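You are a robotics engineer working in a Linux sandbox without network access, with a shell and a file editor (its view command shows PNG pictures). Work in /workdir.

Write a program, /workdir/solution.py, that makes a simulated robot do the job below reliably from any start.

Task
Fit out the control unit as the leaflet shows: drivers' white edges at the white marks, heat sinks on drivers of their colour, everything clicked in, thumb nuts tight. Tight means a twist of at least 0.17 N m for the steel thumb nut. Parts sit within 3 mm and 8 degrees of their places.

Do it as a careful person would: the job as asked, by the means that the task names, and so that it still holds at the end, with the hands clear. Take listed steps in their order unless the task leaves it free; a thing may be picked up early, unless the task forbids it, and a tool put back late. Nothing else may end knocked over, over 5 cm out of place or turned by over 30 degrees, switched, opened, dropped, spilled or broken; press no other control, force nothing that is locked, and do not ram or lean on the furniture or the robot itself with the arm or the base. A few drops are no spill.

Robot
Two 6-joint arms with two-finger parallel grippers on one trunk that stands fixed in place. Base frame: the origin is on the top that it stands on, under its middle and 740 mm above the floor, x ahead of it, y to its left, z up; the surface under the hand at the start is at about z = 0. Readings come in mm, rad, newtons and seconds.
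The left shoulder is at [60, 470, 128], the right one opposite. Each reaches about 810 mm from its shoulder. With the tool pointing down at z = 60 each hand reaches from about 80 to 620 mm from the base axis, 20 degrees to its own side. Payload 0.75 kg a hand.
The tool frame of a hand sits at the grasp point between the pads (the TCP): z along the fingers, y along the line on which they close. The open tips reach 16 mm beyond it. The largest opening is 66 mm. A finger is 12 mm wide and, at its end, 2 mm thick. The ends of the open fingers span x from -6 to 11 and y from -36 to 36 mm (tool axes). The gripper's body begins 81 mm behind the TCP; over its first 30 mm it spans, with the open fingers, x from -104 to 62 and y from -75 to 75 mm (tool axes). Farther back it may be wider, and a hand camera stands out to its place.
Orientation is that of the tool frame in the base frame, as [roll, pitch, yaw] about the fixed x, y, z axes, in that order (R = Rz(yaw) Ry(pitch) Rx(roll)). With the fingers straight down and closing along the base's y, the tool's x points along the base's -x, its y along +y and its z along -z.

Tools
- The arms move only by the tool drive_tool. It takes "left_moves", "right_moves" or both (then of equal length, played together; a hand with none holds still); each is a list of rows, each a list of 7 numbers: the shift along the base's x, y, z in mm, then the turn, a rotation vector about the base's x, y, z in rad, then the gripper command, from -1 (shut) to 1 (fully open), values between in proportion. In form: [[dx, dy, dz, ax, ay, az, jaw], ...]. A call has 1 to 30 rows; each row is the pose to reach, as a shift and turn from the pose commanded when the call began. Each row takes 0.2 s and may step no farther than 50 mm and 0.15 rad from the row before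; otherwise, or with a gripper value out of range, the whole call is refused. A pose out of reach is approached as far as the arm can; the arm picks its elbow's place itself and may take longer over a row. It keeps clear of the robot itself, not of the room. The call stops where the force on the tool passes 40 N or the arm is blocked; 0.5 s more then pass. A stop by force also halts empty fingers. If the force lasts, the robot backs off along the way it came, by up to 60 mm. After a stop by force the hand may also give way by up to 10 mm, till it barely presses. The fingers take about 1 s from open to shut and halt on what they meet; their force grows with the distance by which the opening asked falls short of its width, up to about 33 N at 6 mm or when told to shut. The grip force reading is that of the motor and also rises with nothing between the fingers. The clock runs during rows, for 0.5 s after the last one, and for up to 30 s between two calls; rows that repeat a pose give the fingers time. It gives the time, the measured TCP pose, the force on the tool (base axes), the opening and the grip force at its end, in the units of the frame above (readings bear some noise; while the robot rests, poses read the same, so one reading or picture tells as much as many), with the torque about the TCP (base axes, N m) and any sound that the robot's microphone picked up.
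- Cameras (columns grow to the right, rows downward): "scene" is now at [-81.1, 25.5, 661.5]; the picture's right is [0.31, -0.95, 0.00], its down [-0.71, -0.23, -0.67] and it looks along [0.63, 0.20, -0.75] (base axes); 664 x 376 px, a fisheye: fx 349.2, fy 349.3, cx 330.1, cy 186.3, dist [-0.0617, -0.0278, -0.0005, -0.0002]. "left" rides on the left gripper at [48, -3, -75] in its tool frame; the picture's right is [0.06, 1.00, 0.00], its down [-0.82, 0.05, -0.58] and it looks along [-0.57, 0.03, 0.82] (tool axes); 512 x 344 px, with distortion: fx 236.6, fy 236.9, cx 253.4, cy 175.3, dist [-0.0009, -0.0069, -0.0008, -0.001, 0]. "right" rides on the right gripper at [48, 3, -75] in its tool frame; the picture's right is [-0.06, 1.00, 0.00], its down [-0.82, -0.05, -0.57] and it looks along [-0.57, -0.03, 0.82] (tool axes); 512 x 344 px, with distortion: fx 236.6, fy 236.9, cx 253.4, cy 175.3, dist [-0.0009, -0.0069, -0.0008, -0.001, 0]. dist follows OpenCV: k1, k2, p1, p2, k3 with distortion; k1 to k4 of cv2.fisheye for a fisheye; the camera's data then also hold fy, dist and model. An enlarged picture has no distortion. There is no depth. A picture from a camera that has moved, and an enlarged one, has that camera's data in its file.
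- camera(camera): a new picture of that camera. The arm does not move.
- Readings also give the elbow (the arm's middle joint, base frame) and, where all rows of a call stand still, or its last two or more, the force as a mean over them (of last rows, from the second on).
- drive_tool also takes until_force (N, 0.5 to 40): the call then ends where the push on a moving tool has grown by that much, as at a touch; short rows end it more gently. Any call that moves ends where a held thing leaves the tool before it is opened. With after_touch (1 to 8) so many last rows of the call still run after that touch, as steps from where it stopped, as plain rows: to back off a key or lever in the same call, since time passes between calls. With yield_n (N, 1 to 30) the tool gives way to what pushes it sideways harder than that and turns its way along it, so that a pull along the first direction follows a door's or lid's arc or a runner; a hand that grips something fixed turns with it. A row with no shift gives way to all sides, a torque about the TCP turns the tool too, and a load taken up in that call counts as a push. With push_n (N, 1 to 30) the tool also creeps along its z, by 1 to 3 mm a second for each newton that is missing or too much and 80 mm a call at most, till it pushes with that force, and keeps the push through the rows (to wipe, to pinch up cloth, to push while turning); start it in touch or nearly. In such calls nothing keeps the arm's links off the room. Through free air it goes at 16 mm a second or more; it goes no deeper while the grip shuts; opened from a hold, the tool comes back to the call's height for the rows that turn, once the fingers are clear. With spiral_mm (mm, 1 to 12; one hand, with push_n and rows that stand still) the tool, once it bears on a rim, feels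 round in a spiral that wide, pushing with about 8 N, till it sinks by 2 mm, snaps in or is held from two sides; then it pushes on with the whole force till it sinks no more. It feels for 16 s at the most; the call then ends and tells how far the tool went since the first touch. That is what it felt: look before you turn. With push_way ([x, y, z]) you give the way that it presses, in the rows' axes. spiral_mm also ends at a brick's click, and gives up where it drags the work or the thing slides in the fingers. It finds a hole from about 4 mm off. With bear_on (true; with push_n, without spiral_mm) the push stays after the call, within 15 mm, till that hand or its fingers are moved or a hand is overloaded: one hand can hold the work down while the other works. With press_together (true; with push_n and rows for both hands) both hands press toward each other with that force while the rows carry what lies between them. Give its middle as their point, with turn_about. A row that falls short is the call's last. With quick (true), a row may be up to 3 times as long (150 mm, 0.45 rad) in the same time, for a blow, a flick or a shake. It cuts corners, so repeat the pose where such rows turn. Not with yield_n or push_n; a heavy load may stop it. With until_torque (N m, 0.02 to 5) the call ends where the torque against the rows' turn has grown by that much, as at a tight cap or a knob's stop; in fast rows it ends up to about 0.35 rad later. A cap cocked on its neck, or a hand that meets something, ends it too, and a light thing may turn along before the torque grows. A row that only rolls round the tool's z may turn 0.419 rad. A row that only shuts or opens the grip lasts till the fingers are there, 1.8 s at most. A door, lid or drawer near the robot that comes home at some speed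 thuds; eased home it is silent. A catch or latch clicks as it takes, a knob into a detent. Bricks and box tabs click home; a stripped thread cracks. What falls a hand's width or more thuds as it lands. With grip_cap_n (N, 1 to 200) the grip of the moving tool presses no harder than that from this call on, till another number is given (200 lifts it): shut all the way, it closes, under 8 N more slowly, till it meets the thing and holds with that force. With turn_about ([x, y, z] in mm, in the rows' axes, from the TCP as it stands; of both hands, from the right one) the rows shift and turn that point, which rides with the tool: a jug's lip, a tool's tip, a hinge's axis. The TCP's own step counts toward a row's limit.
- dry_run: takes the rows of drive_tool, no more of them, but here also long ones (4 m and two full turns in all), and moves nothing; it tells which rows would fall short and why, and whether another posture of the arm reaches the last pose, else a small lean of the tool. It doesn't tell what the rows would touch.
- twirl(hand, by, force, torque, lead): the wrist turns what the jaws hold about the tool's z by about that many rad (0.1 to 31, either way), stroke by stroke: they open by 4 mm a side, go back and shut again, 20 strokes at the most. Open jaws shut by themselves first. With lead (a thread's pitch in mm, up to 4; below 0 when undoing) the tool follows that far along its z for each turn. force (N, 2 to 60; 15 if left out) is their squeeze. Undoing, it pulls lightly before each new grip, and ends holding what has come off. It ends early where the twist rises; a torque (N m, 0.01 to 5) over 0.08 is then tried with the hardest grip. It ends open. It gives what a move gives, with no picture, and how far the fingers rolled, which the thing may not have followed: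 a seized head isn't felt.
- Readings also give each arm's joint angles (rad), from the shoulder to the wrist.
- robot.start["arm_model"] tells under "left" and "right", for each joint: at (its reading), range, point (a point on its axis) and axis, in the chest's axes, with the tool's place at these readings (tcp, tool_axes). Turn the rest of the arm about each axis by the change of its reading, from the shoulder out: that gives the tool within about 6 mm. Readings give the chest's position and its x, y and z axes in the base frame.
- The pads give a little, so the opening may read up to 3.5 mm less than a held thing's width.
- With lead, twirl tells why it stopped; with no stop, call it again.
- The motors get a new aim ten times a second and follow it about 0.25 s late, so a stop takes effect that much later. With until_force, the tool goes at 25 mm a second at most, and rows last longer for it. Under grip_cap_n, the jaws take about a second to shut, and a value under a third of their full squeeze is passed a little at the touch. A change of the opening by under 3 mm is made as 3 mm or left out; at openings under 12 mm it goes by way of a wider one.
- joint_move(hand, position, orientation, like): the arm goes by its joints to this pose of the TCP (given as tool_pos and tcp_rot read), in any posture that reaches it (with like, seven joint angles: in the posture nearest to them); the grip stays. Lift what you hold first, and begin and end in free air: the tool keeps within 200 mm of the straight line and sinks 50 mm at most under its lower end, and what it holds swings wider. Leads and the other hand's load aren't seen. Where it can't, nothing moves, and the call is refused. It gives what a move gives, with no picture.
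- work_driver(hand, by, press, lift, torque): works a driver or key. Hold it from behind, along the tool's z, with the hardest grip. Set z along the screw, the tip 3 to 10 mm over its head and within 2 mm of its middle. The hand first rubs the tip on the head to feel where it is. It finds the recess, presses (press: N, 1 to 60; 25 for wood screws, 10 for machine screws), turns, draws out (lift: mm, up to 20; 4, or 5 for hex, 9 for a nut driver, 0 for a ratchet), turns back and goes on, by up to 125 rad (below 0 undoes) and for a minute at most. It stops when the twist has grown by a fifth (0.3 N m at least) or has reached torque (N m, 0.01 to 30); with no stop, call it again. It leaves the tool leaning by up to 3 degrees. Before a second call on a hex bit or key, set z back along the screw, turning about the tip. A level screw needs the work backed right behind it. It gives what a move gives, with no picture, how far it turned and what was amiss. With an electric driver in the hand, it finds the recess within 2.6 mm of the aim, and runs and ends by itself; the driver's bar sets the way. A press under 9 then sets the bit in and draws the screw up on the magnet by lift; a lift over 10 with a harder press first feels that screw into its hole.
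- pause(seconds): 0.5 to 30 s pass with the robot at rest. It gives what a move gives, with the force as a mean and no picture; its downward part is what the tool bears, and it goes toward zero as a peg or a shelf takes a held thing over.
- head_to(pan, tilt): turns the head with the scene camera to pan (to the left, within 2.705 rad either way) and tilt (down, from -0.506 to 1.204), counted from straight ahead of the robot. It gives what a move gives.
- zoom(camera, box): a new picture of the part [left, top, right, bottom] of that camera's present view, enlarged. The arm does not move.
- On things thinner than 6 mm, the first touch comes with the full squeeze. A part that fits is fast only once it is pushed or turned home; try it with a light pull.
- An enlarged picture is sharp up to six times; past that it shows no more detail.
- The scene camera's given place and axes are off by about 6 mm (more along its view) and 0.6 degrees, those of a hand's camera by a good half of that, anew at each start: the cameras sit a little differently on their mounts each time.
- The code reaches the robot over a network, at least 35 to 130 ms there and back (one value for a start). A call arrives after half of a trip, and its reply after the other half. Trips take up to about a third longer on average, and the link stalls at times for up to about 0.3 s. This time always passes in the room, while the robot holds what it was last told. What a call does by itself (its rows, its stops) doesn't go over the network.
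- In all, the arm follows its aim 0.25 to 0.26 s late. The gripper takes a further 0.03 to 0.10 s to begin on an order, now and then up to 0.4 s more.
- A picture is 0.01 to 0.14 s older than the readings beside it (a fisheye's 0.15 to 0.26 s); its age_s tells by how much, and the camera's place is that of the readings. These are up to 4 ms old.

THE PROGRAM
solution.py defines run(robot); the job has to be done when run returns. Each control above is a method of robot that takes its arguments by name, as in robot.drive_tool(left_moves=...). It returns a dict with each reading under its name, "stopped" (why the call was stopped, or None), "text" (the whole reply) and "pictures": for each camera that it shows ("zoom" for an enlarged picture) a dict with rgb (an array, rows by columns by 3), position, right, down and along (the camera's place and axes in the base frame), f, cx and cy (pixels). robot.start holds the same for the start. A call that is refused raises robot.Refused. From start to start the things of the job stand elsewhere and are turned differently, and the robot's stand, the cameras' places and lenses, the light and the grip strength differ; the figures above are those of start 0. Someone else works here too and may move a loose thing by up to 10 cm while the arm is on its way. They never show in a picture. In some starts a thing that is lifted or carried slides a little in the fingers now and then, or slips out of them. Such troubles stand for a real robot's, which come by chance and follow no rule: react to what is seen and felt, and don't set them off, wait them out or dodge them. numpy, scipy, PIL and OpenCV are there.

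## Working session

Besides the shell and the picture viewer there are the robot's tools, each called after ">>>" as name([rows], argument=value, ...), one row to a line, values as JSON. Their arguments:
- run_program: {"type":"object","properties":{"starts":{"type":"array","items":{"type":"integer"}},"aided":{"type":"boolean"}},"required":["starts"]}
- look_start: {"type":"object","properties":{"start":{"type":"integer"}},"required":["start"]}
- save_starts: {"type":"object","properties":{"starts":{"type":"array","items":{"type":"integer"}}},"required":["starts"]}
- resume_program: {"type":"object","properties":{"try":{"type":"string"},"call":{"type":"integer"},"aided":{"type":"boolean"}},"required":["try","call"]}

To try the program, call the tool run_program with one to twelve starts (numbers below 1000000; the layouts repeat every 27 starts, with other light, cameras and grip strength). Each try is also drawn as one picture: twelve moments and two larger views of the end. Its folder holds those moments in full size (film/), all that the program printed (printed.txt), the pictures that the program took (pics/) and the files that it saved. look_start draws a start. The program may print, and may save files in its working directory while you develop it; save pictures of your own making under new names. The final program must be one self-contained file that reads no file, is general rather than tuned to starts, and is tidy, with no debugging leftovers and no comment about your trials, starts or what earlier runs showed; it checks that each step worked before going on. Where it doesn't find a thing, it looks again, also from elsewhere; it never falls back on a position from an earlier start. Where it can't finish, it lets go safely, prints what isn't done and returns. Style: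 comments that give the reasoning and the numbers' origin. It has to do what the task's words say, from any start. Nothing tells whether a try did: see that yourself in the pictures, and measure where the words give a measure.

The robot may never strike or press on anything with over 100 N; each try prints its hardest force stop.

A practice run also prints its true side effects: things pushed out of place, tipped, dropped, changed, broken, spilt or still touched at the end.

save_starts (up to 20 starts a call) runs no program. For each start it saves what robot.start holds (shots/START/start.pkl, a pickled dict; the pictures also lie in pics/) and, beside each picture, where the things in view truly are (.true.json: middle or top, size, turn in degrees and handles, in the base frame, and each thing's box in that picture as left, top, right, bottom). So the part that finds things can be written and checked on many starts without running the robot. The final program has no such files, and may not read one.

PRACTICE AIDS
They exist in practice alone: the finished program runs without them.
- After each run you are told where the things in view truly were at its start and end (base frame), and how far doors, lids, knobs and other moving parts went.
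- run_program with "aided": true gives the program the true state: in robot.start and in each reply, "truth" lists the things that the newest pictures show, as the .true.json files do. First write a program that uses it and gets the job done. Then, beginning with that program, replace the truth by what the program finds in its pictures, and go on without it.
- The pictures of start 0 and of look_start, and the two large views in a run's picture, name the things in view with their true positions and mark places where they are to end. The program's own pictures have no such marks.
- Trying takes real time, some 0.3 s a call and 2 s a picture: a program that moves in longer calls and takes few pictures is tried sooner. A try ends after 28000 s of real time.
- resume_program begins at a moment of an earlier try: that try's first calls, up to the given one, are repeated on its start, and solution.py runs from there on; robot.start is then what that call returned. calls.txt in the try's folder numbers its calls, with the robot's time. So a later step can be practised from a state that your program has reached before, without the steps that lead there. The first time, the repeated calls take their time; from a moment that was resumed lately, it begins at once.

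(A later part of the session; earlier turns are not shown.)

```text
                                                                                                                                                                                                                                                                                                                                                                                                                                                                                                                                                                                                                                                                                                                                                                                                                                                                                                                                                                                                                                                                                                                                                                                                                                                                                                                                                                                                                                                                                                                                                            
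REPORT 0:34 1:128 2:27 3:59 4:34 5:33 6:215 7:32 8:250!! 9:101 10:51 11:92 12:78 13:54 14:36 15:176 16:117 17:29
[1632] END real 2352.39 cpu 214.57 sim 2521.8

start 60: the program ran to its end; ended at 1990 s after 1419 calls; force stops 0; side effects: none; picture: runs/067_start60/film.png
truly, at the start (base frame, mm): control unit middle [284.0, 132.0, 47.0], turned 47.0 degrees; fan bridge middle [489.0, 511.0, 7.0], turned 26.0 degrees; red motor driver middle [202.0, 360.0, 12.0], turned -84.0 degrees; green motor driver middle [195.0, 569.0, 7.0], turned -124.0 degrees; blue motor driver middle [200.0, 285.0, 8.0], turned 64.0 degrees; purple motor driver middle [197.0, 407.0, 12.0], turned -84.0 degrees; red heat sink middle [278.0, 459.0, 7.0], turned 171.0 degrees; green heat sink middle [291.0, 284.0, 7.0], turned 176.0 degrees; blue heat sink middle [339.0, 516.0, 7.0], turned -103.0 degrees; purple heat sink middle [360.0, 286.0, 7.0], turned -179.0 degrees; red blade fuse middle [426.0, -37.0, 3.0], turned 167.0 degrees; blue blade fuse middle [403.0, -185.0, 3.0], turned -4.0 degrees; yellow blade fuse middle [441.0, 121.0, 3.0], turned -68.0 degrees; relay middle [422.0, -97.0, 7.0], turned 121.0 degrees; green terminal block middle [80.0, -222.0, 6.0], turned 28.0 degrees; orange terminal block middle [334.0, -163.0, 6.0], turned 7.0 degrees
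truly, at the end (base frame, mm): control unit middle [282.0, 132.0, 47.0], turned 47.0 degrees; fan bridge middle [265.0, 146.0, 82.0], turned -133.0 degrees; red motor driver middle [229.0, 107.0, 52.0], turned 47.0 degrees; green motor driver middle [254.0, 133.0, 52.0], turned 47.0 degrees; blue motor driver middle [278.0, 160.0, 52.0], turned 47.0 degrees; purple motor driver middle [303.0, 186.0, 52.0], turned 46.0 degrees; red heat sink middle [228.0, 108.0, 65.0], turned 47.0 degrees; green heat sink middle [252.0, 135.0, 65.0], turned -133.0 degrees; blue heat sink middle [277.0, 161.0, 65.0], turned 47.0 degrees; purple heat sink middle [302.0, 187.0, 65.0], turned 47.0 degrees; red blade fuse middle [256.0, 60.0, 56.0], turned 47.0 degrees; blue blade fuse middle [272.0, 77.0, 55.0], turned -134.0 degrees; yellow blade fuse middle [287.0, 94.0, 55.0], turned 47.0 degrees; relay middle [307.0, 113.0, 61.0], turned -133.0 degrees; green terminal block middle [328.0, 137.0, 57.0], turned -133.0 degrees; orange terminal block middle [348.0, 158.0, 57.0], turned 46.0 degrees
2.6, 1.5]
[1407]     press 8 [2.2, -4.6, 13.5] [267.71 144.5   91.96]
[1408]     press 13 [6.7, -8.5, 18.4] [267.87 144.49  91.66]
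[1409] HEARD snap
[1409]     press 18 [5.2, -8.3, 13.6] [267.07 144.39  90.96]
[1409]   height [-1.23  0.92  0.34 -0.04  1.45  0.36] [5.2, -8.3, 13.6]
[1409]   sounds ['snap']
[1412]       rested [-1.41 -0.23 -1.2   1.95  0.92 -3.74] 5 [-0.91 -0.48 -2.65  1.37  2.98 -0.3 ]
[1413]   unit 0.78 469 [-0.39  1.23  0.23  0.03 -0.01 -0.44] z -0.05
[1413]   seated black fan 0.69 934 [-0.52 -0.18  0.3  -1.1  -0.29  0.54]
[1414] TRUE fan bridge [-1.14 23.82 82.01] yaw -180 tilt 0
[1414] CHECKPOINT black fan
[1416]       rested [-0.72  0.85  0.93  1.21  0.82 -1.7 ] 6 [-1.18 -0.46 -2.51  1.72  2.68 -1.44]
[1417]       rested [-0.   -0.66  0.51  0.   -0.86  0.02] 8 [0. 0. 0. 0. 0. 0.]
[1417]   travel left 1 17 30



                                                                                                                                                                                                                                                                                                                                                                                                                                                                                                                                                                                                                                                                                                                                                                                                                                                                                                                                                                                                                                                                                                                                                                                                                                                                                                                                                                                                                                                                                                                                                            
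REPORT 0:102 1:186 2:26 3:154 4:30 5:30 6:33 7:30 8:63 9:55 10:88 11:70 12:59 13:64 14:36 15:148 16:128 17:32
[1419] END real 1923.58 cpu 77.16 sim 1990.0

start 61: the program ran to its end; ended at 2304 s after 1532 calls; force stops 0; side effects: none; picture: runs/067_start61/film.png
truly, at the start (base frame, mm): control unit middle [357.0, 108.0, 47.0], turned -95.0 degrees; fan bridge middle [518.0, 441.0, 7.0], turned 41.0 degrees; red motor driver middle [283.0, 318.0, 12.0], turned -94.0 degrees; green motor driver middle [381.0, 435.0, 7.0], turned -114.0 degrees; blue motor driver middle [256.0, 250.0, 8.0], turned -115.0 degrees; purple motor driver middle [217.0, 335.0, 7.0], turned 174.0 degrees; red heat sink middle [425.0, 289.0, 7.0], turned -77.0 degrees; green heat sink middle [383.0, 266.0, 7.0], turned -112.0 degrees; blue heat sink middle [303.0, 495.0, 7.0], turned -73.0 degrees; purple heat sink middle [395.0, 342.0, 7.0], turned 120.0 degrees; blue blade fuse middle [461.0, 15.0, 3.0], turned 157.0 degrees; yellow blade fuse middle [174.0, 52.0, 3.0], turned 89.0 degrees; relay middle [362.0, -38.0, 7.0], turned -105.0 degrees; green terminal block middle [160.0, -340.0, 6.0], turned -48.0 degrees; orange terminal block middle [130.0, -121.0, 6.0], turned 175.0 degrees; steel thumb nut middle [354.0, -235.0, 7.0], turned -108.0 degrees
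truly, at the end (base frame, mm): control unit middle [356.0, 113.0, 47.0], turned -96.0 degrees; fan bridge middle [377.0, 111.0, 82.0], turned -96.0 degrees; green motor driver middle [379.0, 129.0, 52.0], turned -97.0 degrees; red heat sink middle [384.0, 165.0, 65.0], turned 83.0 degrees; green heat sink middle [381.0, 129.0, 65.0], turned 84.0 degrees; blue heat sink middle [377.0, 93.0, 65.0], turned -96.0 degrees; purple heat sink middle [373.0, 57.0, 65.0], turned 84.0 degrees; red blade fuse middle [333.0, 186.0, 56.0], turned 82.0 degrees; blue blade fuse middle [330.0, 163.0, 55.0], turned -96.0 degrees; yellow blade fuse middle [328.0, 140.0, 56.0], turned 83.0 degrees; relay middle [325.0, 113.0, 60.0], turned -97.0 degrees; green terminal block middle [322.0, 81.0, 57.0], turned 85.0 degrees; orange terminal block middle [319.0, 52.0, 57.0], turned -95.0 degrees; steel thumb nut middle [387.0, 206.0, 91.0], turned 17.0 degrees; steel thumb nut middle [368.0, 17.0, 91.0], turned 51.0 degrees; square fan middle [377.0, 111.0, 93.0], turned -6.0 degrees
 -0.11] [-11.3, -21.9, 8.9]
[1520]   height [-0.26 -0.81  3.4   0.42  0.55 -0.11] [-11.3, -21.9, 8.9]
[1521] HEARD snap
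[1521]   height [-0.14  0.73  0.33  1.32  1.56  0.07] [4.5, 9.3, 13.4]
[1521]   height [-0.14  0.73  0.33  1.32  1.56  0.07] [4.5, 9.3, 13.4]
[1521]   sounds ['snap']
[1524]       rested [ -1.54 -11.85  19.12  -0.63  -5.18   6.56] 29 [-0.56 -5.25 13.34  0.68 -2.46 -2.16]
[1525]   unit 0.7 460 [-0.24  0.45  0.35  0.07  0.15  0.01] z -0.58
[1525]   seated black fan 0.71 825 [-0.08 -0.6   0.24 -0.08  0.67 -0.03]
[1526] TRUE fan bridge [-10.31  23.93  82.53] yaw -1 tilt 0
[1526] CHECKPOINT black fan
[1527]       rested [ 0.   -0.67  0.79  0.   -3.12  3.  ] 2 [0. 0. 0. 0. 0. 0.]
[1529]       rested [ -0.55   8.22 -16.85   2.34   8.79   0.03] 30 [ -1.14 -11.68  24.57   0.41  -4.38   1.35]
[1529]   travel right 1 27 30



                                                                                                                                                                                                                                                                                                                                                                                                                                                                                                                                                                                                                                                                                                                                                                                                                                                                                                                                                                                                                                                                                                                                                                                                                                                                                                                                                                                                                                                                                                                                                            
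REPORT 0:35 1:32 2:35 3:140 4:36 5:37 6:39 7:33 8:72 9:85 10:60 11:61 12:312 13:67 14:41 15:125 16:191 17:44
[1532] END real 2159.97 cpu 95.01 sim 2303.6

start 62: the program ran to its end; ended at 1997 s after 1394 calls; force stops 0; side effects: none; picture: runs/067_start62/film.png
truly, at the start (base frame, mm): control unit middle [269.0, 150.0, 47.0], turned -90.0 degrees; fan bridge middle [432.0, 444.0, 7.0], turned -60.0 degrees; red motor driver middle [27.0, 269.0, 7.0], turned 147.0 degrees; blue motor driver middle [241.0, 362.0, 10.0], turned -28.0 degrees; purple motor driver middle [194.0, 433.0, 9.0], turned 101.0 degrees; red heat sink middle [333.0, 461.0, 7.0], turned 90.0 degrees; green heat sink middle [316.0, 351.0, 7.0], turned -105.0 degrees; blue heat sink middle [310.0, 546.0, 7.0], turned 95.0 degrees; red blade fuse middle [164.0, 179.0, 3.0], turned -4.0 degrees; blue blade fuse middle [281.0, 0.0, 3.0], turned 112.0 degrees; yellow blade fuse middle [329.0, -84.0, 3.0], turned -172.0 degrees; relay middle [58.0, -258.0, 7.0], turned 162.0 degrees; green terminal block middle [303.0, -175.0, 6.0], turned -180.0 degrees; orange terminal block middle [408.0, 126.0, 6.0], turned 132.0 degrees; steel thumb nut middle [330.0, -36.0, 7.0], turned 72.0 degrees; steel thumb nut middle [268.0, -278.0, 7.0], turned 172.0 degrees
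truly, at the end (base frame, mm): control unit middle [267.0, 152.0, 47.0], turned -90.0 degrees; fan bridge middle [289.0, 153.0, 82.0], turned -90.0 degrees; red heat sink middle [290.0, 206.0, 65.0], turned 90.0 degrees; green heat sink middle [290.0, 170.0, 65.0], turned 91.0 degrees; blue heat sink middle [290.0, 134.0, 65.0], turned -90.0 degrees; yellow blade fuse middle [236.0, 176.0, 55.0], turned 90.0 degrees; relay middle [237.0, 148.0, 61.0], turned -90.0 degrees; green terminal block middle [237.0, 116.0, 57.0], turned 91.0 degrees; orange terminal block middle [237.0, 87.0, 57.0], turned 90.0 degrees; steel thumb nut middle [288.0, 247.0, 91.0], turned 174.0 degrees; steel thumb nut middle [289.0, 57.0, 91.0], turned 18.0 degrees; square fan middle [289.0, 153.0, 93.0], turned -90.0 degrees; driver rack middle [219.0, 415.0, 6.0], turned -90.0 degrees; kit carton middle [654.0, -410.0, 35.0], turned -96.0 degrees; fuse rack middle [219.0, -120.0, 7.0], turned -90.0 degrees
2  91.3 ]
[1383]     press 13 [2.4, -3.0, 21.0] [285.96 153.42  91.08]
[1384] HEARD snap
[1384]     press 18 [-0.4, -0.8, 21.7] [285.86 153.81  90.27]
[1384]   height [ 1.03  0.64  0.46 -0.47 -0.22  0.17] [-0.4, -0.8, 21.7]
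[1384]   sounds ['snap']
[1387]       rested [ 1.51  3.63 -7.81  0.08  1.13  2.35] 4 [-0.12 -1.48 -0.85  1.07  0.39  1.86]
[1388]   unit 0.57 479 [-0.23 -0.11  0.16 -0.01  0.04 -0.01] z -0.43
[1388]   seated black fan 0.72 934 [-0.6   0.72  0.56  0.25 -0.63  0.05]
[1389] TRUE fan bridge [-0.04 26.16 82.44] yaw -1 tilt 0
[1389] TRUE square fan [-0.04 26.15 93.44] yaw -1 tilt 0
[1389] CHECKPOINT black fan
[1391]       rested [ 0.13  2.29 -2.42  2.05  1.08 -0.1 ] 5 [ 0.36 -0.02 -2.98  0.83  0.63  2.1 ]
[1392]       rested [-5.17 -0.18  0.14 -0.    0.04 -5.17] 21 [0. 0. 0. 0. 0. 0.]
[1392]   travel left 1 16 30



                                                                                                                                                                                                                                                                                                                                                                                                                                                                                                                                                                                                                                                                                                                                                                                                                                                                                                                                                                                                                                                                                                                                                                                                                                                                                                                                                                                                                                                                                                                                                            
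REPORT 0:121 1:105! 2:88 3:79 4:32 5:29 6:31 7:31 8:81 9:81 10:66 11:115 12:60 13:52 14:44 15:131 16:132 17:29
[1394] END real 1937.64 cpu 108.45 sim 1997.2

start 63: the program ran to its end; ended at 2056 s after 1162 calls; force stops 0; side effects: none; picture: runs/067_start63/film.png
truly, at the start (base frame, mm): control unit middle [311.0, 29.0, 47.0], turned -98.0 degrees; fan bridge middle [442.0, 291.0, 7.0], turned 82.0 degrees; red motor driver middle [216.0, 221.0, 7.0], turned 86.0 degrees; green motor driver middle [190.0, 398.0, 7.0], turned -17.0 degrees; blue motor driver middle [305.0, 180.0, 7.0], turned -61.0 degrees; purple motor driver middle [297.0, 291.0, 8.0], turned -36.0 degrees; red heat sink middle [350.0, 328.0, 7.0], turned -110.0 degrees; green heat sink middle [443.0, 99.0, 7.0], turned -98.0 degrees; blue heat sink middle [343.0, 474.0, 7.0], turned 67.0 degrees; purple heat sink middle [367.0, 178.0, 7.0], turned -107.0 degrees; red blade fuse middle [495.0, 109.0, 3.0], turned 169.0 degrees; blue blade fuse middle [249.0, -450.0, 3.0], turned 73.0 degrees; yellow blade fuse middle [143.0, 17.0, 3.0], turned 27.0 degrees; relay middle [488.0, -66.0, 7.0], turned 22.0 degrees; green terminal block middle [158.0, -77.0, 6.0], turned 132.0 degrees; orange terminal block middle [415.0, -139.0, 6.0], turned 34.0 degrees
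truly, at the end (base frame, mm): control unit middle [312.0, 30.0, 47.0], turned -98.0 degrees; fan bridge middle [334.0, 27.0, 82.0], turned 81.0 degrees; green motor driver middle [336.0, 45.0, 52.0], turned -98.0 degrees; blue motor driver middle [331.0, 9.0, 52.0], turned -99.0 degrees; purple motor driver middle [326.0, -26.0, 52.0], turned -98.0 degrees; red heat sink middle [343.0, 80.0, 65.0], turned -99.0 degrees; green heat sink middle [338.0, 45.0, 65.0], turned -99.0 degrees; blue heat sink middle [333.0, 9.0, 65.0], turned -98.0 degrees; purple heat sink middle [327.0, -27.0, 65.0], turned -99.0 degrees; red blade fuse middle [293.0, 104.0, 55.0], turned -99.0 degrees; yellow blade fuse middle [286.0, 58.0, 55.0], turned 82.0 degrees; relay middle [281.0, 31.0, 61.0], turned 82.0 degrees; green terminal block middle [277.0, -1.0, 57.0], turned 82.0 degrees; orange terminal block middle [273.0, -30.0, 57.0], turned -99.0 degrees; steel thumb nut middle [347.0, 121.0, 91.0], turned -73.0 degrees; steel thumb nut middle [320.0, -67.0, 91.0], turned -43.0 degrees
-12.4, 1.5]
[1149]     press 8 [-1.7, -2.8, 9.6] [332.01  29.21  91.6 ]
[1150]     press 13 [-0.4, 0.9, 14.2] [332.06  29.16  91.55]
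[1151] HEARD snap
[1151]     press 18 [5.8, 12.2, 22.5] [332.5   29.16  90.12]
[1151]   height [-0.31 -0.66  0.08 -0.69  0.59 -0.13] [5.8, 12.2, 22.5]
[1151]   sounds ['snap']
[1154]       rested [-0.51  0.26 -4.61  1.56  0.33  1.29] 4 [ 0.08 -1.15  0.86  0.33 -0.82 -0.28]
[1155]   unit 0.71 492 [ 0.16 -0.22 -0.01  0.02 -0.07  0.16] z -0.42
[1155]   seated black fan 0.71 934 [ 0.11  0.48  0.39  0.46  0.92 -0.33]
[1156] TRUE fan bridge [ 2.49 24.66 82.44] yaw 179 tilt 0
[1156] CHECKPOINT black fan
[1157]       rested [ 4.73 -0.85 -1.02  0.    1.88  5.73] 2 [0. 0. 0. 0. 0. 0.]
[1159]       rested [-1.87 -4.64  5.73  4.32 -4.06  1.03] 5 [-0.09 -0.79 -0.74  0.72 -0.52  0.18]
[1159]   travel right 1 24 30



                                                                                                                                                                                                                                                                                                                                                                                                                                                                                                                                                                                                                                                                                                                                                                                                                                                                                                                                                                                                                                                                                                                                                                                                                                                                                                                                                                                                                                                                                                                                                            
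REPORT 0:32 1:55 2:25 3:24 4:28 5:39 6:32 7:33 8:90 9:113 10:70 11:108 12:57 13:67 14:40 15:140 16:99 17:24
[1162] END real 1964.77 cpu 88.56 sim 2055.8

start 39: the program ran to its end; ended at 2324 s after 1448 calls; force stops 0; side effects: none; picture: runs/067_start39/film.png
truly, at the start (base frame, mm): control unit middle [297.0, 146.0, 47.0], turned 176.0 degrees; fan bridge middle [435.0, 469.0, 7.0], turned 100.0 degrees; red motor driver middle [246.0, 379.0, 7.0], turned 91.0 degrees; green motor driver middle [195.0, 485.0, 7.0], turned -146.0 degrees; blue motor driver middle [90.0, 200.0, 7.0], turned -63.0 degrees; purple motor driver middle [260.0, 447.0, 10.0], turned -41.0 degrees; red heat sink middle [385.0, 268.0, 7.0], turned -112.0 degrees; green heat sink middle [341.0, 258.0, 7.0], turned -112.0 degrees; blue heat sink middle [218.0, 434.0, 7.0], turned -132.0 degrees; purple heat sink middle [368.0, 371.0, 7.0], turned -117.0 degrees; red blade fuse middle [477.0, -78.0, 3.0], turned -147.0 degrees; blue blade fuse middle [318.0, -344.0, 3.0], turned -76.0 degrees; yellow blade fuse middle [471.0, 31.0, 3.0], turned 13.0 degrees; relay middle [187.0, 34.0, 7.0], turned -76.0 degrees; green terminal block middle [452.0, 115.0, 6.0], turned 171.0 degrees; orange terminal block middle [289.0, -114.0, 8.0], turned 158.0 degrees
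truly, at the end (base frame, mm): control unit middle [305.0, 149.0, 47.0], turned 173.0 degrees; fan bridge middle [303.0, 127.0, 82.0], turned 173.0 degrees; red motor driver middle [356.0, 120.0, 52.0], turned 173.0 degrees; green motor driver middle [321.0, 125.0, 52.0], turned 172.0 degrees; blue motor driver middle [285.0, 129.0, 52.0], turned 173.0 degrees; purple motor driver middle [249.0, 133.0, 52.0], turned 174.0 degrees; red heat sink middle [356.0, 119.0, 65.0], turned -7.0 degrees; green heat sink middle [320.0, 123.0, 65.0], turned -7.0 degrees; purple heat sink middle [249.0, 132.0, 65.0], turned 173.0 degrees; red blade fuse middle [378.0, 170.0, 55.0], turned -7.0 degrees; blue blade fuse middle [356.0, 173.0, 55.0], turned -7.0 degrees; yellow blade fuse middle [333.0, 176.0, 55.0], turned -6.0 degrees; relay middle [305.0, 179.0, 60.0], turned -7.0 degrees; green terminal block middle [273.0, 183.0, 57.0], turned -6.0 degrees; orange terminal block middle [244.0, 186.0, 57.0], turned -7.0 degrees; steel thumb nut middle [208.0, 138.0, 91.0], turned 21.0 degrees
]
[1435]     press 8 [-0.2, 1.3, 10.7] [299.53 134.    90.91]
[1436]     press 13 [1.7, 9.3, 14.2] [299.68 133.91  90.77]
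[1437] HEARD snap
[1437]     press 18 [3.7, 12.9, 21.0] [300.18 132.99  89.47]
[1437]   height [-1.27  1.02 -0.22  0.57  1.57 -0.24] [3.7, 12.9, 21.0]
[1437]   sounds ['snap']
[1440]       rested [ -0.12  16.33 -33.35  -0.82  15.39   1.98] 3 [ 0.33  0.2  -1.64 -0.59  0.93  0.42]
[1441]   unit 0.6 449 [-0.81  1.98  0.14 -0.01 -0.01 -0.64] z 0.21
[1441]   seated black fan 0.71 856 [-0.11 -0.8   0.25 -0.63  0.06 -0.03]
[1442] TRUE fan bridge [-3.97 25.53 81.77] yaw 0 tilt 0
[1442] CHECKPOINT black fan
[1443]       rested [-2.54 -0.24 -4.5  -0.01  4.75 -1.55] 2 [0. 0. 0. 0. 0. 0.]
[1445]       rested [-0.31 -4.16 10.78  0.54 -7.86  0.02] 4 [  0.19   7.68 -18.66  -0.62   7.55   0.81]
[1445]   travel right 1 27 30



                                                                                                                                                                                                                                                                                                                                                                                                                                                                                                                                                                                                                                                                                                                                                                                                                                                                                                                                                                                                                                                                                                                                                                                                                                                                                                                                                                                                                                                                                                                                                            
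REPORT 0:114 1:96 2:78!! 3:81 4:30 5:39 6:69 7:31 8:73 9:53 10:90 11:67 12:95 13:61 14:43 15:181 16:120 17:40
[1448] END real 2190.13 cpu 115.63 sim 2324.0

start 45: the program ran to its end; ended at 2079 s after 1379 calls; force stops 1, the hardest at 43 N; side effects: none; picture: runs/067_start45/film.png
truly, at the start (base frame, mm): control unit middle [290.0, 161.0, 47.0], turned -2.0 degrees; fan bridge middle [491.0, 484.0, 7.0], turned 66.0 degrees; red motor driver middle [245.0, 410.0, 8.0], turned -49.0 degrees; green motor driver middle [204.0, 557.0, 7.0], turned 113.0 degrees; blue motor driver middle [150.0, 261.0, 7.0], turned 54.0 degrees; purple motor driver middle [120.0, 348.0, 7.0], turned -127.0 degrees; red heat sink middle [338.0, 411.0, 7.0], turned -111.0 degrees; green heat sink middle [352.0, 284.0, 7.0], turned -117.0 degrees; blue heat sink middle [385.0, 410.0, 7.0], turned -166.0 degrees; purple heat sink middle [380.0, 354.0, 7.0], turned 174.0 degrees; red blade fuse middle [79.0, -100.0, 3.0], turned -147.0 degrees; yellow blade fuse middle [146.0, 96.0, 3.0], turned -50.0 degrees; relay middle [405.0, 43.0, 7.0], turned 137.0 degrees; green terminal block middle [282.0, -147.0, 6.0], turned -25.0 degrees; orange terminal block middle [289.0, 35.0, 6.0], turned -142.0 degrees; steel thumb nut middle [275.0, -30.0, 7.0], turned 66.0 degrees
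truly, at the end (base frame, mm): control unit middle [292.0, 164.0, 47.0], turned 0.0 degrees; fan bridge middle [292.0, 186.0, 82.0], turned 0.0 degrees; red motor driver middle [238.0, 186.0, 52.0], turned 0.0 degrees; purple motor driver middle [346.0, 186.0, 52.0], turned -2.0 degrees; red heat sink middle [238.0, 188.0, 65.0], turned 179.0 degrees; green heat sink middle [274.0, 188.0, 65.0], turned 0.0 degrees; blue heat sink middle [310.0, 187.0, 65.0], turned 179.0 degrees; purple heat sink middle [346.0, 187.0, 65.0], turned 179.0 degrees; blue blade fuse middle [244.0, 134.0, 55.0], turned -180.0 degrees; yellow blade fuse middle [267.0, 134.0, 55.0], turned 179.0 degrees; relay middle [295.0, 133.0, 61.0], turned 179.0 degrees; green terminal block middle [327.0, 134.0, 57.0], turned 179.0 degrees; orange terminal block middle [356.0, 133.0, 57.0], turned 179.0 degrees; steel thumb nut middle [387.0, 185.0, 91.0], turned 6.0 degrees; steel thumb nut middle [197.0, 187.0, 91.0], turned -103.0 degrees; square fan middle [292.0, 186.0, 93.0], turned -91.0 degrees
0]
[1367]   height [ 0.02 -0.07  1.39  0.16  0.59 -0.21] [-2.1, 3.9, 0.0]
[1368]     press 8 [0.1, -0.4, 13.3] [290.69 187.52  91.57]
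[1369] HEARD snap
[1369]     press 13 [1.0, -2.2, 20.4] [290.2  187.5   90.56]
[1369]   height [-0.56 -0.15 -0.11  0.18  0.73 -0.15] [1.0, -2.2, 20.4]
[1369]   sounds ['snap']
[1372]       rested [-1.26 -2.1  -2.41  3.3   4.44  1.7 ] 5 [-1.54 -1.91  1.13  1.13  0.55 -2.33]
[1373]   unit 0.65 521 [-0.46  0.27  0.23 -0.03  0.05  0.04] z 0.05
[1373]   seated black fan 0.65 906 [-0.09 -0.33  0.71 -0.79  0.19  0.06]
[1374] TRUE fan bridge [ 1.71 20.16 81.95] yaw 0 tilt 0
[1374] CHECKPOINT black fan
[1376]       rested [ 1.62  2.43 -3.26  0.58  2.78  2.99] 6 [-1.63 -2.2   0.13  1.96  1.86 -1.32]
[1377]       rested [-1.32  0.26 -5.71 -0.05  1.47 -2.34] 2 [0. 0. 0. 0. 0. 0.]
[1377]   travel left 1 15 30



                                                                                                                                                                                                                                                                                                                                                                                                                                                                                                                                                                                                                                                                                                                                                                                                                                                                                                                                                                                                                                                                                                                                                                                                                                                                                                                                                                                                                                                                                                                                                            
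REPORT 0:108 1:156! 2:41 3:111 4:29 5:38 6:30 7:32 8:65 9:79 10:84 11:90 12:56 13:66 14:37 15:144 16:97 17:30
[1379] END real 2006.53 cpu 100.96 sim 2078.9

start 46: the program ran to its end; ended at 2667 s after 1784 calls; force stops 3, the hardest at 40 N; side effects: none; picture: runs/067_start46/film.png
truly, at the start (base frame, mm): control unit middle [353.0, -72.0, 47.0], turned 30.0 degrees; fan bridge middle [514.0, 235.0, 7.0], turned 43.0 degrees; red motor driver middle [267.0, 111.0, 11.0], turned -172.0 degrees; green motor driver middle [107.0, 225.0, 7.0], turned -138.0 degrees; blue motor driver middle [173.0, -32.0, 7.0], turned -163.0 degrees; purple motor driver middle [113.0, 133.0, 7.0], turned -178.0 degrees; red heat sink middle [214.0, 161.0, 7.0], turned -115.0 degrees; green heat sink middle [404.0, 66.0, 7.0], turned -53.0 degrees; blue heat sink middle [257.0, 315.0, 7.0], turned -1.0 degrees; purple heat sink middle [336.0, 69.0, 7.0], turned -47.0 degrees; red blade fuse middle [160.0, -270.0, 3.0], turned -129.0 degrees; blue blade fuse middle [196.0, -433.0, 3.0], turned -85.0 degrees; relay middle [151.0, -188.0, 7.0], turned 94.0 degrees; green terminal block middle [347.0, -529.0, 6.0], turned -75.0 degrees; orange terminal block middle [346.0, -412.0, 6.0], turned 139.0 degrees; steel thumb nut middle [395.0, -355.0, 7.0], turned 166.0 degrees
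truly, at the end (base frame, mm): control unit middle [350.0, -78.0, 47.0], turned 27.0 degrees; fan bridge middle [340.0, -59.0, 82.0], turned 27.0 degrees; red motor driver middle [292.0, -83.0, 52.0], turned 27.0 degrees; blue motor driver middle [356.0, -51.0, 52.0], turned 27.0 degrees; green heat sink middle [323.0, -66.0, 65.0], turned 27.0 degrees; blue heat sink middle [355.0, -49.0, 65.0], turned 27.0 degrees; purple heat sink middle [387.0, -33.0, 65.0], turned 27.0 degrees; yellow blade fuse middle [342.0, -116.0, 56.0], turned -154.0 degrees; relay middle [368.0, -104.0, 61.0], turned -154.0 degrees; green terminal block middle [396.0, -89.0, 57.0], turned -153.0 degrees; orange terminal block middle [422.0, -76.0, 57.0], turned -153.0 degrees; steel thumb nut middle [255.0, -102.0, 91.0], turned -95.0 degrees; steel thumb nut middle [425.0, -16.0, 91.0], turned -54.0 degrees; square fan middle [340.0, -59.0, 93.0], turned 117.0 degrees; fuse rack middle [269.0, -370.0, 7.0], turned -90.0 degrees; driver rack middle [277.0, 165.0, 6.0], turned -88.0 degrees
.52  86.53]
[1773]     press 13 [3.1, 5.5, 18.8] [336.67 -70.5   86.32]
[1774] HEARD snap
[1774]     press 18 [3.7, 5.9, 21.7] [336.69 -70.25  85.2 ]
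[1774]   height [-0.23 -0.22  0.14 -0.25 -0.4   0.27] [3.7, 5.9, 21.7]
[1774]   sounds ['snap']
[1777]       rested [-0.49 -0.05  1.44  0.99 -7.39 -0.32] 4 [-0.42 -0.86  0.53 -0.13  0.62 -0.4 ]
[1778]   unit 0.83 506 [-0.28 -0.13  0.37 -0.11  0.05  0.07] z 0.04
[1778]   seated black fan 0.71 906 [ 0.15 -0.24  0.65  0.39 -1.61  0.21]
[1779] TRUE fan bridge [ 7.86 30.38 81.97] yaw 0 tilt 0
[1779] TRUE square fan [ 7.86 30.38 92.97] yaw 90 tilt 0
[1779] CHECKPOINT black fan
[1780]       rested [ 5.22 -0.31 -0.08  0.03 -1.6   4.23] 11 [0. 0. 0. 0. 0. 0.]
[1782]       rested [ 0.12  1.55 -3.23 -1.   -0.32  0.37] 5 [-0.46 -0.66  0.83  0.2  -1.75 -0.39]
[1782]   travel right 1 20 30



                                                                                                                                                                                                                                                                                                                                                                                                                                                                                                                                                                                                                                                                                                                                                                                                                                                                                                                                                                                                                                                                                                                                                                                                                                                                                                                                                                                                                                                                                                                                                            
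REPORT 0:56 1:31 2:33 3:55 4:31 5:113! 6:62! 7:26 8:320 9:137! 10:81 11:89! 12:89 13:45 14:65 15:121 16:313! 17:32
[1784] END real 2519.66 cpu 155.89 sim 2667.2
```

```bash
cd /workdir; for s in 54 56 57 58 59 60 61 62 63 39 45 46; do echo "== $s"; grep -hE "TROUBLE|STOPPED|FAILED|EXC|unfold|thud|pop" runs/067_start$s/printed.txt | grep -v "torque" | cut -c1-130; done
```

```text
== 54
[225] TROUBLE the blue driver is not where it was
[477] TROUBLE the fingers do not get round the red fuse
[1013] STOPPED drive_tool stopped in row 1 (left hand): the force on the tool passed its limit at 47 N (the readings are from afte
[1013] TROUBLE stopped in row 1 (left hand): the force on the tool passed its limit at 47 N (the readings are from after the stop)
== 56
[268] TROUBLE the blue driver is not where it was
== 57
[692] TROUBLE the blue fuse is not where it was
== 58
[827] TROUBLE the white relay has not clicked in
== 59
[691] TROUBLE the red fuse has slid in the fingers
[790] TROUBLE the red fuse is not where it was
== 60
== 61
== 62
[269] TROUBLE the left arm has fallen short
== 63
== 39
[308] TROUBLE the fingers shut to 0.0 mm on the blue driver
[316] TROUBLE the blue driver is not where it was
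== 45
[254] TROUBLE the green driver is not where it was
[382] HEARD pop
[476] STOPPED drive_tool stopped in row 3 (left hand): the force on the tool passed its limit at 43 N (the readings are from after
== 46
[331] STOPPED drive_tool stopped in row 3 (left hand): the force on the tool passed its limit at 40 N (the readings are from after
[346] STOPPED drive_tool stopped in row 3 (left hand): the force on the tool passed its limit at 40 N (the readings are from after
[363] TROUBLE the green sink has not clicked in
[406] TROUBLE the blue sink is not where it was
[854] STOPPED drive_tool stopped in row 20 (right hand): the held thing left the tool; the commanded pose is now the measured one
[854] TROUBLE the blue fuse has slipped out of the right hand
[1085] TROUBLE the white relay has not gone in
[1180] STOPPED drive_tool stopped in row 3 (left hand): the force on the tool passed its limit at 40 N (the readings are from afte
[1450] STOPPED drive_tool stopped in row 10 (right hand): the held thing left the tool; the commanded pose is now the measured one
[1450] TROUBLE the steel nut has slipped out of the right hand
```

```bash
cd /workdir; for s in 54 56 57 58 59 60 61 62 63 39 45 46; do echo "== $s"; grep -hE "twists|nut height" runs/067_start$s/printed.txt | sed -E 's/ +/ /g' | cut -c1-90; done
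```

```text
== 54
[1021] nut height 0.61 [ 0.07 0.2 5.8 -0. 0. -0. ]
[1023] nut height 0.75 [-0.01 0.12 5.72 0. 0. 0. ]
[1105] twists [0.19 0.19 0.29] 8.02
[1109] nut height 0.66 [ 0.37 -0.11 0.62 -0. 0. -0. ]
[1245] twists [0.22 0.28 0.29] 6.71
[1249] nut height 0.65 [ 0.12 -0.25 0.72 0. 0. 0. ]
== 56
[1035] twists [0.14 0.22 0.16 0.17 0.24] 3.63
[1039] nut height 0.72 [ 0.07 0.32 1. -0. 0. -0. ]
[1161] twists [0.17 0.2 0.16 0.21 0.23 0.19] 1.1
[1165] nut height 0.68 [-0.12 0.58 1.39 -0. -0. 0. ]
[1169] nut height 0.57 [ 0.04 -0.12 0.6 0. -0. 0. ]
[1171] nut height 0.66 [ 0.07 -0.08 0.69 0. -0. -0. ]
[1183] twists [0.18 0.22 0.18 0.24] 4.53
[1187] nut height 0.58 [-0.14 -0.26 0.03 0. -0. 0. ]
== 57
[1155] twists [0.19 0.33 0.24] 3.91
[1159] nut height 0.67 [ 0.12 0.08 1.35 -0. 0. 0. ]
[1281] twists [0.17 0.35 0.24] 7.48
[1285] nut height 0.65 [-0.25 0.09 0.26 0. -0. 0. ]
== 58
[1174] twists [0.28 0.28 0.24] 2.8
[1178] nut height 0.66 [-0.02 0.05 0.35 -0. 0. -0. ]
[1289] twists [0.18 0.25 0.18 0.12 0.19 0.16] 6.69
[1293] nut height 0.61 [-0.15 -0.34 1.89 0. -0. -0. ]
[1297] nut height 0.67 [-0.19 -0.03 0. 0. 0. -0. ]
[1299] nut height 0.71 [-0.31 0.01 0.05 0. -0. 0. ]
[1313] twists [0.19 0.23 0.2 0.17 0.11 0.08] 0.04
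[1317] nut height 0.61 [-0.18 -0.21 1.61 0. -0. 0. ]
[1321] nut height 0.67 [-0.16 -0.05 0.39 0. -0. 0. ]
[1323] nut height 0.73 [-0.28 -0.01 0.15 0. -0. 0. ]
[1337] twists [0.21 0.19 0.14 0.15 0.13 0.17] 1.38
[1341] nut height 0.66 [-0.09 -0.2 1.52 0. 0. -0. ]
[1345] nut height 0.66 [-0.17 -0.04 0.14 0. -0. 0. ]
[1347] nut height 0.73 [-0.27 0.03 0.15 0. -0. 0. ]
[1359] twists [0.22 0.19 0.15 0.17 0.17 0.17] 2.36
[1363] nut height 0.66 [-0.11 -0.17 1.61 0. 0. 0. ]
[1367] nut height 0.68 [-0.18 -0.02 0.37 0. 0. 0. ]
[1369] nut height 0.7 [-0.29 0.09 0.2 0. -0. 0. ]
[1378] twists [0.2 0.26 0.34] 2.58
[1382] nut height 0.69 [-0.12 0. 0.57 0. 0. 0. ]
== 59
[1433] twists [ 0.1 0.04 0.15 -0.04 0.2 0.18] 3.52
[1437] nut height 0.71 [-0.25 -0.03 0.83 0. -0. 0. ]
[1441] nut height 0.62 [ 0.12 -0.06 0.63 0. 0. 0. ]
[1443] nut height 0.64 [ 0.15 -0.03 0.5 0. 0. -0. ]
[1455] twists [0.2 0.19 0.18 0.17 0.22 0.18] 1.27
[1459] nut height 0.66 [-0.54 -0.06 1.51 0. -0. 0. ]
[1463] nut height 0.62 [ 0.14 -0.09 0.74 0. 0. -0. ]
[1465] nut height 0.66 [ 0.11 -0.04 0.68 0. 0. -0. ]
[1476] twists [0.17 0.21 0.29] 4.0
[1480] nut height 0.64 [ 0.29 -0.06 0.12 0. 0. -0. ]
[1593] twists [0.15 0.2 0.15 0.24 0.21] 8.49
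[1597] nut height 0.65 [-0.05 -0.04 0.51 0. 0. 0. ]
== 60
[1169] nut height 0.78 [-0.3 0. 5.67 0. -0. 0. ]
[1175] nut height 0.69 [-0.06 -0.05 5.74 0. -0. -0. ]
[1177] nut height 0.69 [-0.12 -0.08 5.72 0. -0. 0. ]
[1249] twists [0.22 0.24 0.26] 5.11
[1253] nut height 0.41 [-0.23 0.05 1.54 -0. -0. 0. ]
[1377] twists [0.17 0.29 0.31] 2.35
[1381] nut height 0.57 [-0.06 -0.01 0.47 -0. -0. -0. ]
== 61
[1286] twists [0.23 0.29 0.33] 4.26
[1290] nut height 0.62 [ 0.26 -0.16 0.15 0. 0. -0. ]
[1429] twists [0.19 0.26 0.14 0.15 0.16 0.14] 2.62
[1433] nut height 0.78 [-0.11 0.04 0.47 -0. -0. 0. ]
[1437] nut height 0.58 [ 0.2 -0.21 0.14 0. 0. 0. ]
[1439] nut height 0.71 [ 0.34 -0.01 -0.42 -0. 0. 0. ]
[1451] twists [0.04 0.2 0.16 0.2 0.15 0.21] 0.67
[1455] nut height 0.61 [-0.2 -0.12 0.59 0. -0. 0. ]
[1459] nut height 0.55 [ 0.24 -0.15 0.21 0. 0. 0. ]
[1461] nut height 0.69 [ 0.28 0.03 -0.16 -0. 0. -0. ]
[1477] twists [0.2 0.23 0.19 0.21 0.17 0.25] 3.74
[1481] nut height 0.62 [-0.24 -0.11 0.65 0. -0. 0. ]
== 62
[1204] twists [0.18 0.2 0.13 0.19 0.16 0.23] 1.35
[1208] nut height 0.71 [-0.17 0.09 1.27 -0. 0. 0. ]
[1212] nut height 0.65 [ 0.27 -0.05 0.19 0. 0. -0. ]
[1214] nut height 0.73 [ 0.32 0.03 -0.15 -0. 0. -0. ]
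[1223] twists [0.21 0.24 0.24] 3.37
[1227] nut height 0.68 [-0.52 -0.15 1.65 0. -0. 0. ]
[1355] twists [0.22 0.13 0.25] 5.84
[1359] nut height 0.74 [-0.04 -0.02 0.54 0. -0. -0. ]
== 63
[1028] twists [0.3 0.23 0.3 ] 2.83
[1032] nut height 0.68 [-0.03 0.01 0.74 -0. 0. 0. ]
[1127] twists [0.19 0.2 0.26] 3.07
[1131] nut height 0.66 [-0.11 -0.19 1.12 0. -0. -0. ]
== 39
[1236] twists [0.07 0.21 0.17 0.14 0.14 0.12] -0.61
[1240] nut height 0.85 [ 0.09 -0.09 2.08 -0. 0. -0. ]
[1244] nut height 0.66 [ 0.04 0.08 1.85 0. 0. -0. ]
[1246] nut height 0.77 [-0.16 0.1 1.85 -0. -0. -0. ]
[1277] twists [0.27 0.32 0.32] 5.73
[1281] nut height 0.64 [ 0.23 -0. 0.15 0. 0. -0. ]
[1397] twists [0.24 0.29 0.4 ] 3.79
[1401] nut height 0.69 [ 0.09 -0.23 0.42 0. 0. 0. ]
== 45
[1242] twists [0.27 0.33 0.36] 2.52
[1246] nut height 0.77 [ 0.21 0.16 0.61 -0. 0. -0. ]
[1339] twists [0.16 0.2 0.25] 6.39
[1343] nut height 0.55 [-0.35 -0.2 0.66 0. -0. -0. ]
== 46
[1410] twists [0.12 0.17 0.18 0.15 0.2 0.15] 2.51
[1414] nut height 0.54 [-0.09 0.06 0.99 -0. -0. -0. ]
[1418] nut height 0.63 [-0.13 0.08 0.73 0. -0. 0. ]
[1420] nut height 0.68 [-0.04 0.15 0.59 0. 0. 0. ]
[1429] twists [0.21 0.25 0.2 ] 3.59
[1433] nut height 0.43 [-0. 0.04 0.42 0. -0. -0. ]
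[1606] twists [0.57 0.55 0.51] 0.38
[1610] nut height 0.73 [-0.03 -0. 5.81 0. -0. 0. ]
[1616] nut height 0.7 [-0.23 0.17 7.22 -0. 0. 0. ]
[1618] nut height 0.72 [-0.23 0.04 6.21 -0. 0. 0. ]
[1652] twists [0.14 0.16 0.18 0.24 0.28] 0.21
[1656] nut height 0.69 [-0.02 0.03 4.09 -0. -0. -0. ]
[1661] nut height 0.72 [-0.23 0.07 5.4 -0. -0. 0. ]
[1663] nut height 0.74 [-0.3 -0.06 4.43 -0. -0. -0. ]
[1716] twists [0.17 0.12 0.14 0.13 0.18 0.2 ] 0.69
[1720] nut height 0.59 [-0.22 -0.07 1.08 -0. -0. -0. ]
[1724] nut height 0.67 [-0.32 0.08 1.34 -0. -0. 0. ]
[1726] nut height 0.72 [-0.22 -0.01 0.3 -0. 0. -0. ]
[1742] twists [0.22 0.2 0.26] 0.0
[1746] nut height 0.76 [ 0.15 -0.09 -0.02 -0. -0. 0. ]
```

```bash
cd /workdir; cat > dev/t37.py <<'EOF'
# the twists: reading against the roll joint's deflection
import pickle,re,sys,numpy as np
np.set_printoptions(precision=2,suppress=True,linewidth=200)
R=[];
for s in sys.argv[2:]:
    run=f'/workdir/runs/{sys.argv[1]}_start{s}'; M={m[0]:m for m in pickle.load(open(run+'/dev.pkl','rb'))['moves']}; L=open(run+'/printed.txt').read().split('\n')
    for i,l in enumerate(L):
        if 'twists' in l:
            c=int(l[1:l.index(']')]); tw=np.array(l.split('[')[2].split(']')[0].split(),float); n=len(tw)
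            rest=next(k for k in L[i:] if 'rested' in k); off=float(rest.split('[')[2].split(']')[0].split()[5])
            d=np.array([(M[k][2][5]-M[k][3][5])*1000 for k in range(c-n+1,c+1)]); fz=np.array([M[k][5][2] for k in range(c-n+1,c+1)])
            print(s,c,'read',tw,'defl',(d-off)*0.0104,'off %.0f'%off,'fz',fz.round(0),'tips',l.split()[-1]); R+=list(tw-(d-off)*0.0104)
print(np.mean(R),np.std(R))
EOF
python3 dev/t37.py 067 54 56 57 58 59 61 62 63 39 45 46 | sed -E 's/ +/ /g'
```

```text
54 1105 read [0.19 0.19 0.29] defl [0.16 0.25 0.26] off 20 fz [15. 4. 7.] tips 8.02
54 1245 read [0.22 0.28 0.29] defl [0.23 0.25 0.28] off 22 fz [7. 8. 8.] tips 6.71
56 1035 read [0.14 0.22 0.16 0.17 0.24] defl [0.17 0.21 0.21 0.22 0.22] off 12 fz [8. 8. 4. 8. 7.] tips 3.63
56 1161 read [0.17 0.2 0.16 0.21 0.23 0.19] defl [0.09 0.19 0.16 0.2 0.2 0.24] off 14 fz [ 6. 9. 7. 10. 7. 6.] tips 1.1
56 1183 read [0.18 0.22 0.18 0.24] defl [0.18 0.22 0.22 0.26] off 13 fz [8. 8. 7. 9.] tips 4.53
57 1155 read [0.19 0.33 0.24] defl [0.16 0.25 0.22] off 17 fz [ 5. 7. 12.] tips 3.91
57 1281 read [0.17 0.35 0.24] defl [0.12 0.29 0.21] off 22 fz [6. 8. 7.] tips 7.48
58 1174 read [0.28 0.28 0.24] defl [0.3 0.32 0.24] off 13 fz [8. 7. 9.] tips 2.8
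58 1289 read [0.18 0.25 0.18 0.12 0.19 0.16] defl [0.22 0.24 0.16 0.16 0.21 0.2 ] off 18 fz [8. 6. 8. 7. 6. 6.] tips 6.69
58 1313 read [0.19 0.23 0.2 0.17 0.11 0.08] defl [0.22 0.18 0.22 0.19 0.16 0.15] off 14 fz [7. 7. 7. 5. 6. 5.] tips 0.04
58 1337 read [0.21 0.19 0.14 0.15 0.13 0.17] defl [0.17 0.2 0.14 0.11 0.09 0.12] off 26 fz [ 5. 8. 5. 6. 14. 2.] tips 1.38
58 1359 read [0.22 0.19 0.15 0.17 0.17 0.17] defl [0.18 0.17 0.13 0.16 0.18 0.21] off 20 fz [ 5. 6. 6. 6. 10. 8.] tips 2.36
58 1378 read [0.2 0.26 0.34] defl [0.25 0.29 0.31] off 22 fz [ 5. 12. 12.] tips 2.58
59 1433 read [ 0.1 0.04 0.15 -0.04 0.2 0.18] defl [0.12 0.14 0.2 0.04 0.16 0.18] off 12 fz [10. 12. 17. 15. 12. 12.] tips 3.52
59 1455 read [0.2 0.19 0.18 0.17 0.22 0.18] defl [0.25 0.21 0.26 0.24 0.26 0.26] off 20 fz [8. 8. 5. 6. 8. 4.] tips 1.27
59 1476 read [0.17 0.21 0.29] defl [0.13 0.15 0.19] off 21 fz [6. 6. 8.] tips 4.0
59 1593 read [0.15 0.2 0.15 0.24 0.21] defl [0.24 0.28 0.23 0.27 0.24] off 13 fz [13. 5. 6. 6. 12.] tips 8.49
61 1286 read [0.23 0.29 0.33] defl [0.19 0.28 0.3 ] off 17 fz [8. 7. 7.] tips 4.26
61 1429 read [0.19 0.26 0.14 0.15 0.16 0.14] defl [0.22 0.17 0.17 0.18 0.17 0.21] off 16 fz [ 6. 11. 11. 9. 6. 11.] tips 2.62
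61 1451 read [0.04 0.2 0.16 0.2 0.15 0.21] defl [0.13 0.25 0.22 0.21 0.17 0.24] off 11 fz [16. 11. 9. 6. 4. 3.] tips 0.67
61 1477 read [0.2 0.23 0.19 0.21 0.17 0.25] defl [0.24 0.2 0.2 0.24 0.22 0.2 ] off 25 fz [11. 10. 8. 8. 9. 6.] tips 3.74
62 1204 read [0.18 0.2 0.13 0.19 0.16 0.23] defl [0.16 0.21 0.16 0.22 0.14 0.24] off 17 fz [8. 7. 6. 6. 7. 4.] tips 1.35
62 1223 read [0.21 0.24 0.24] defl [0.24 0.27 0.25] off 20 fz [6. 4. 6.] tips 3.37
62 1355 read [0.22 0.13 0.25] defl [0.19 0.1 0.27] off 20 fz [ 7. 6. 11.] tips 5.84
63 1028 read [0.3 0.23 0.3 ] defl [0.23 0.23 0.33] off 20 fz [8. 8. 8.] tips 2.83
63 1127 read [0.19 0.2 0.26] defl [0.17 0.16 0.21] off 19 fz [ 7. 7. 10.] tips 3.07
39 1236 read [0.07 0.21 0.17 0.14 0.14 0.12] defl [0.06 0.13 0.05 0.1 0.14 0.08] off 17 fz [15. 7. 12. 6. 16. 12.] tips -0.61
39 1277 read [0.27 0.32 0.32] defl [0.27 0.33 0.3 ] off 26 fz [ 8. 10. 13.] tips 5.73
39 1397 read [0.24 0.29 0.4 ] defl [0.22 0.32 0.35] off 10 fz [ 9. 10. 9.] tips 3.79
45 1242 read [0.27 0.33 0.36] defl [0.25 0.31 0.34] off 16 fz [10. 9. 8.] tips 2.52
45 1339 read [0.16 0.2 0.25] defl [0.08 0.19 0.25] off 22 fz [6. 9. 8.] tips 6.39
46 1410 read [0.12 0.17 0.18 0.15 0.2 0.15] defl [0.12 0.2 0.15 0.13 0.15 0.16] off 25 fz [10. 10. 8. 6. 4. 6.] tips 2.51
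46 1429 read [0.21 0.25 0.2 ] defl [0.21 0.22 0.17] off 17 fz [9. 8. 8.] tips 3.59
46 1606 read [0.57 0.55 0.51] defl [0.44 0.45 0.4 ] off 27 fz [18. 18. 9.] tips 0.38
46 1652 read [0.14 0.16 0.18 0.24 0.28] defl [0.14 0.19 0.15 0.2 0.21] off 14 fz [ 5. 18. 6. 18. 18.] tips 0.21
46 1716 read [0.17 0.12 0.14 0.13 0.18 0.2 ] defl [0.21 0.15 0.18 0.2 0.24 0.25] off 11 fz [ 6. 17. 17. 18. 18. 18.] tips 0.69
46 1742 read [0.22 0.2 0.26] defl [0.23 0.2 0.22] off 17 fz [11. 7. 16.] tips 0.0
-9.42598878151263e-06 0.044656825232311556
```

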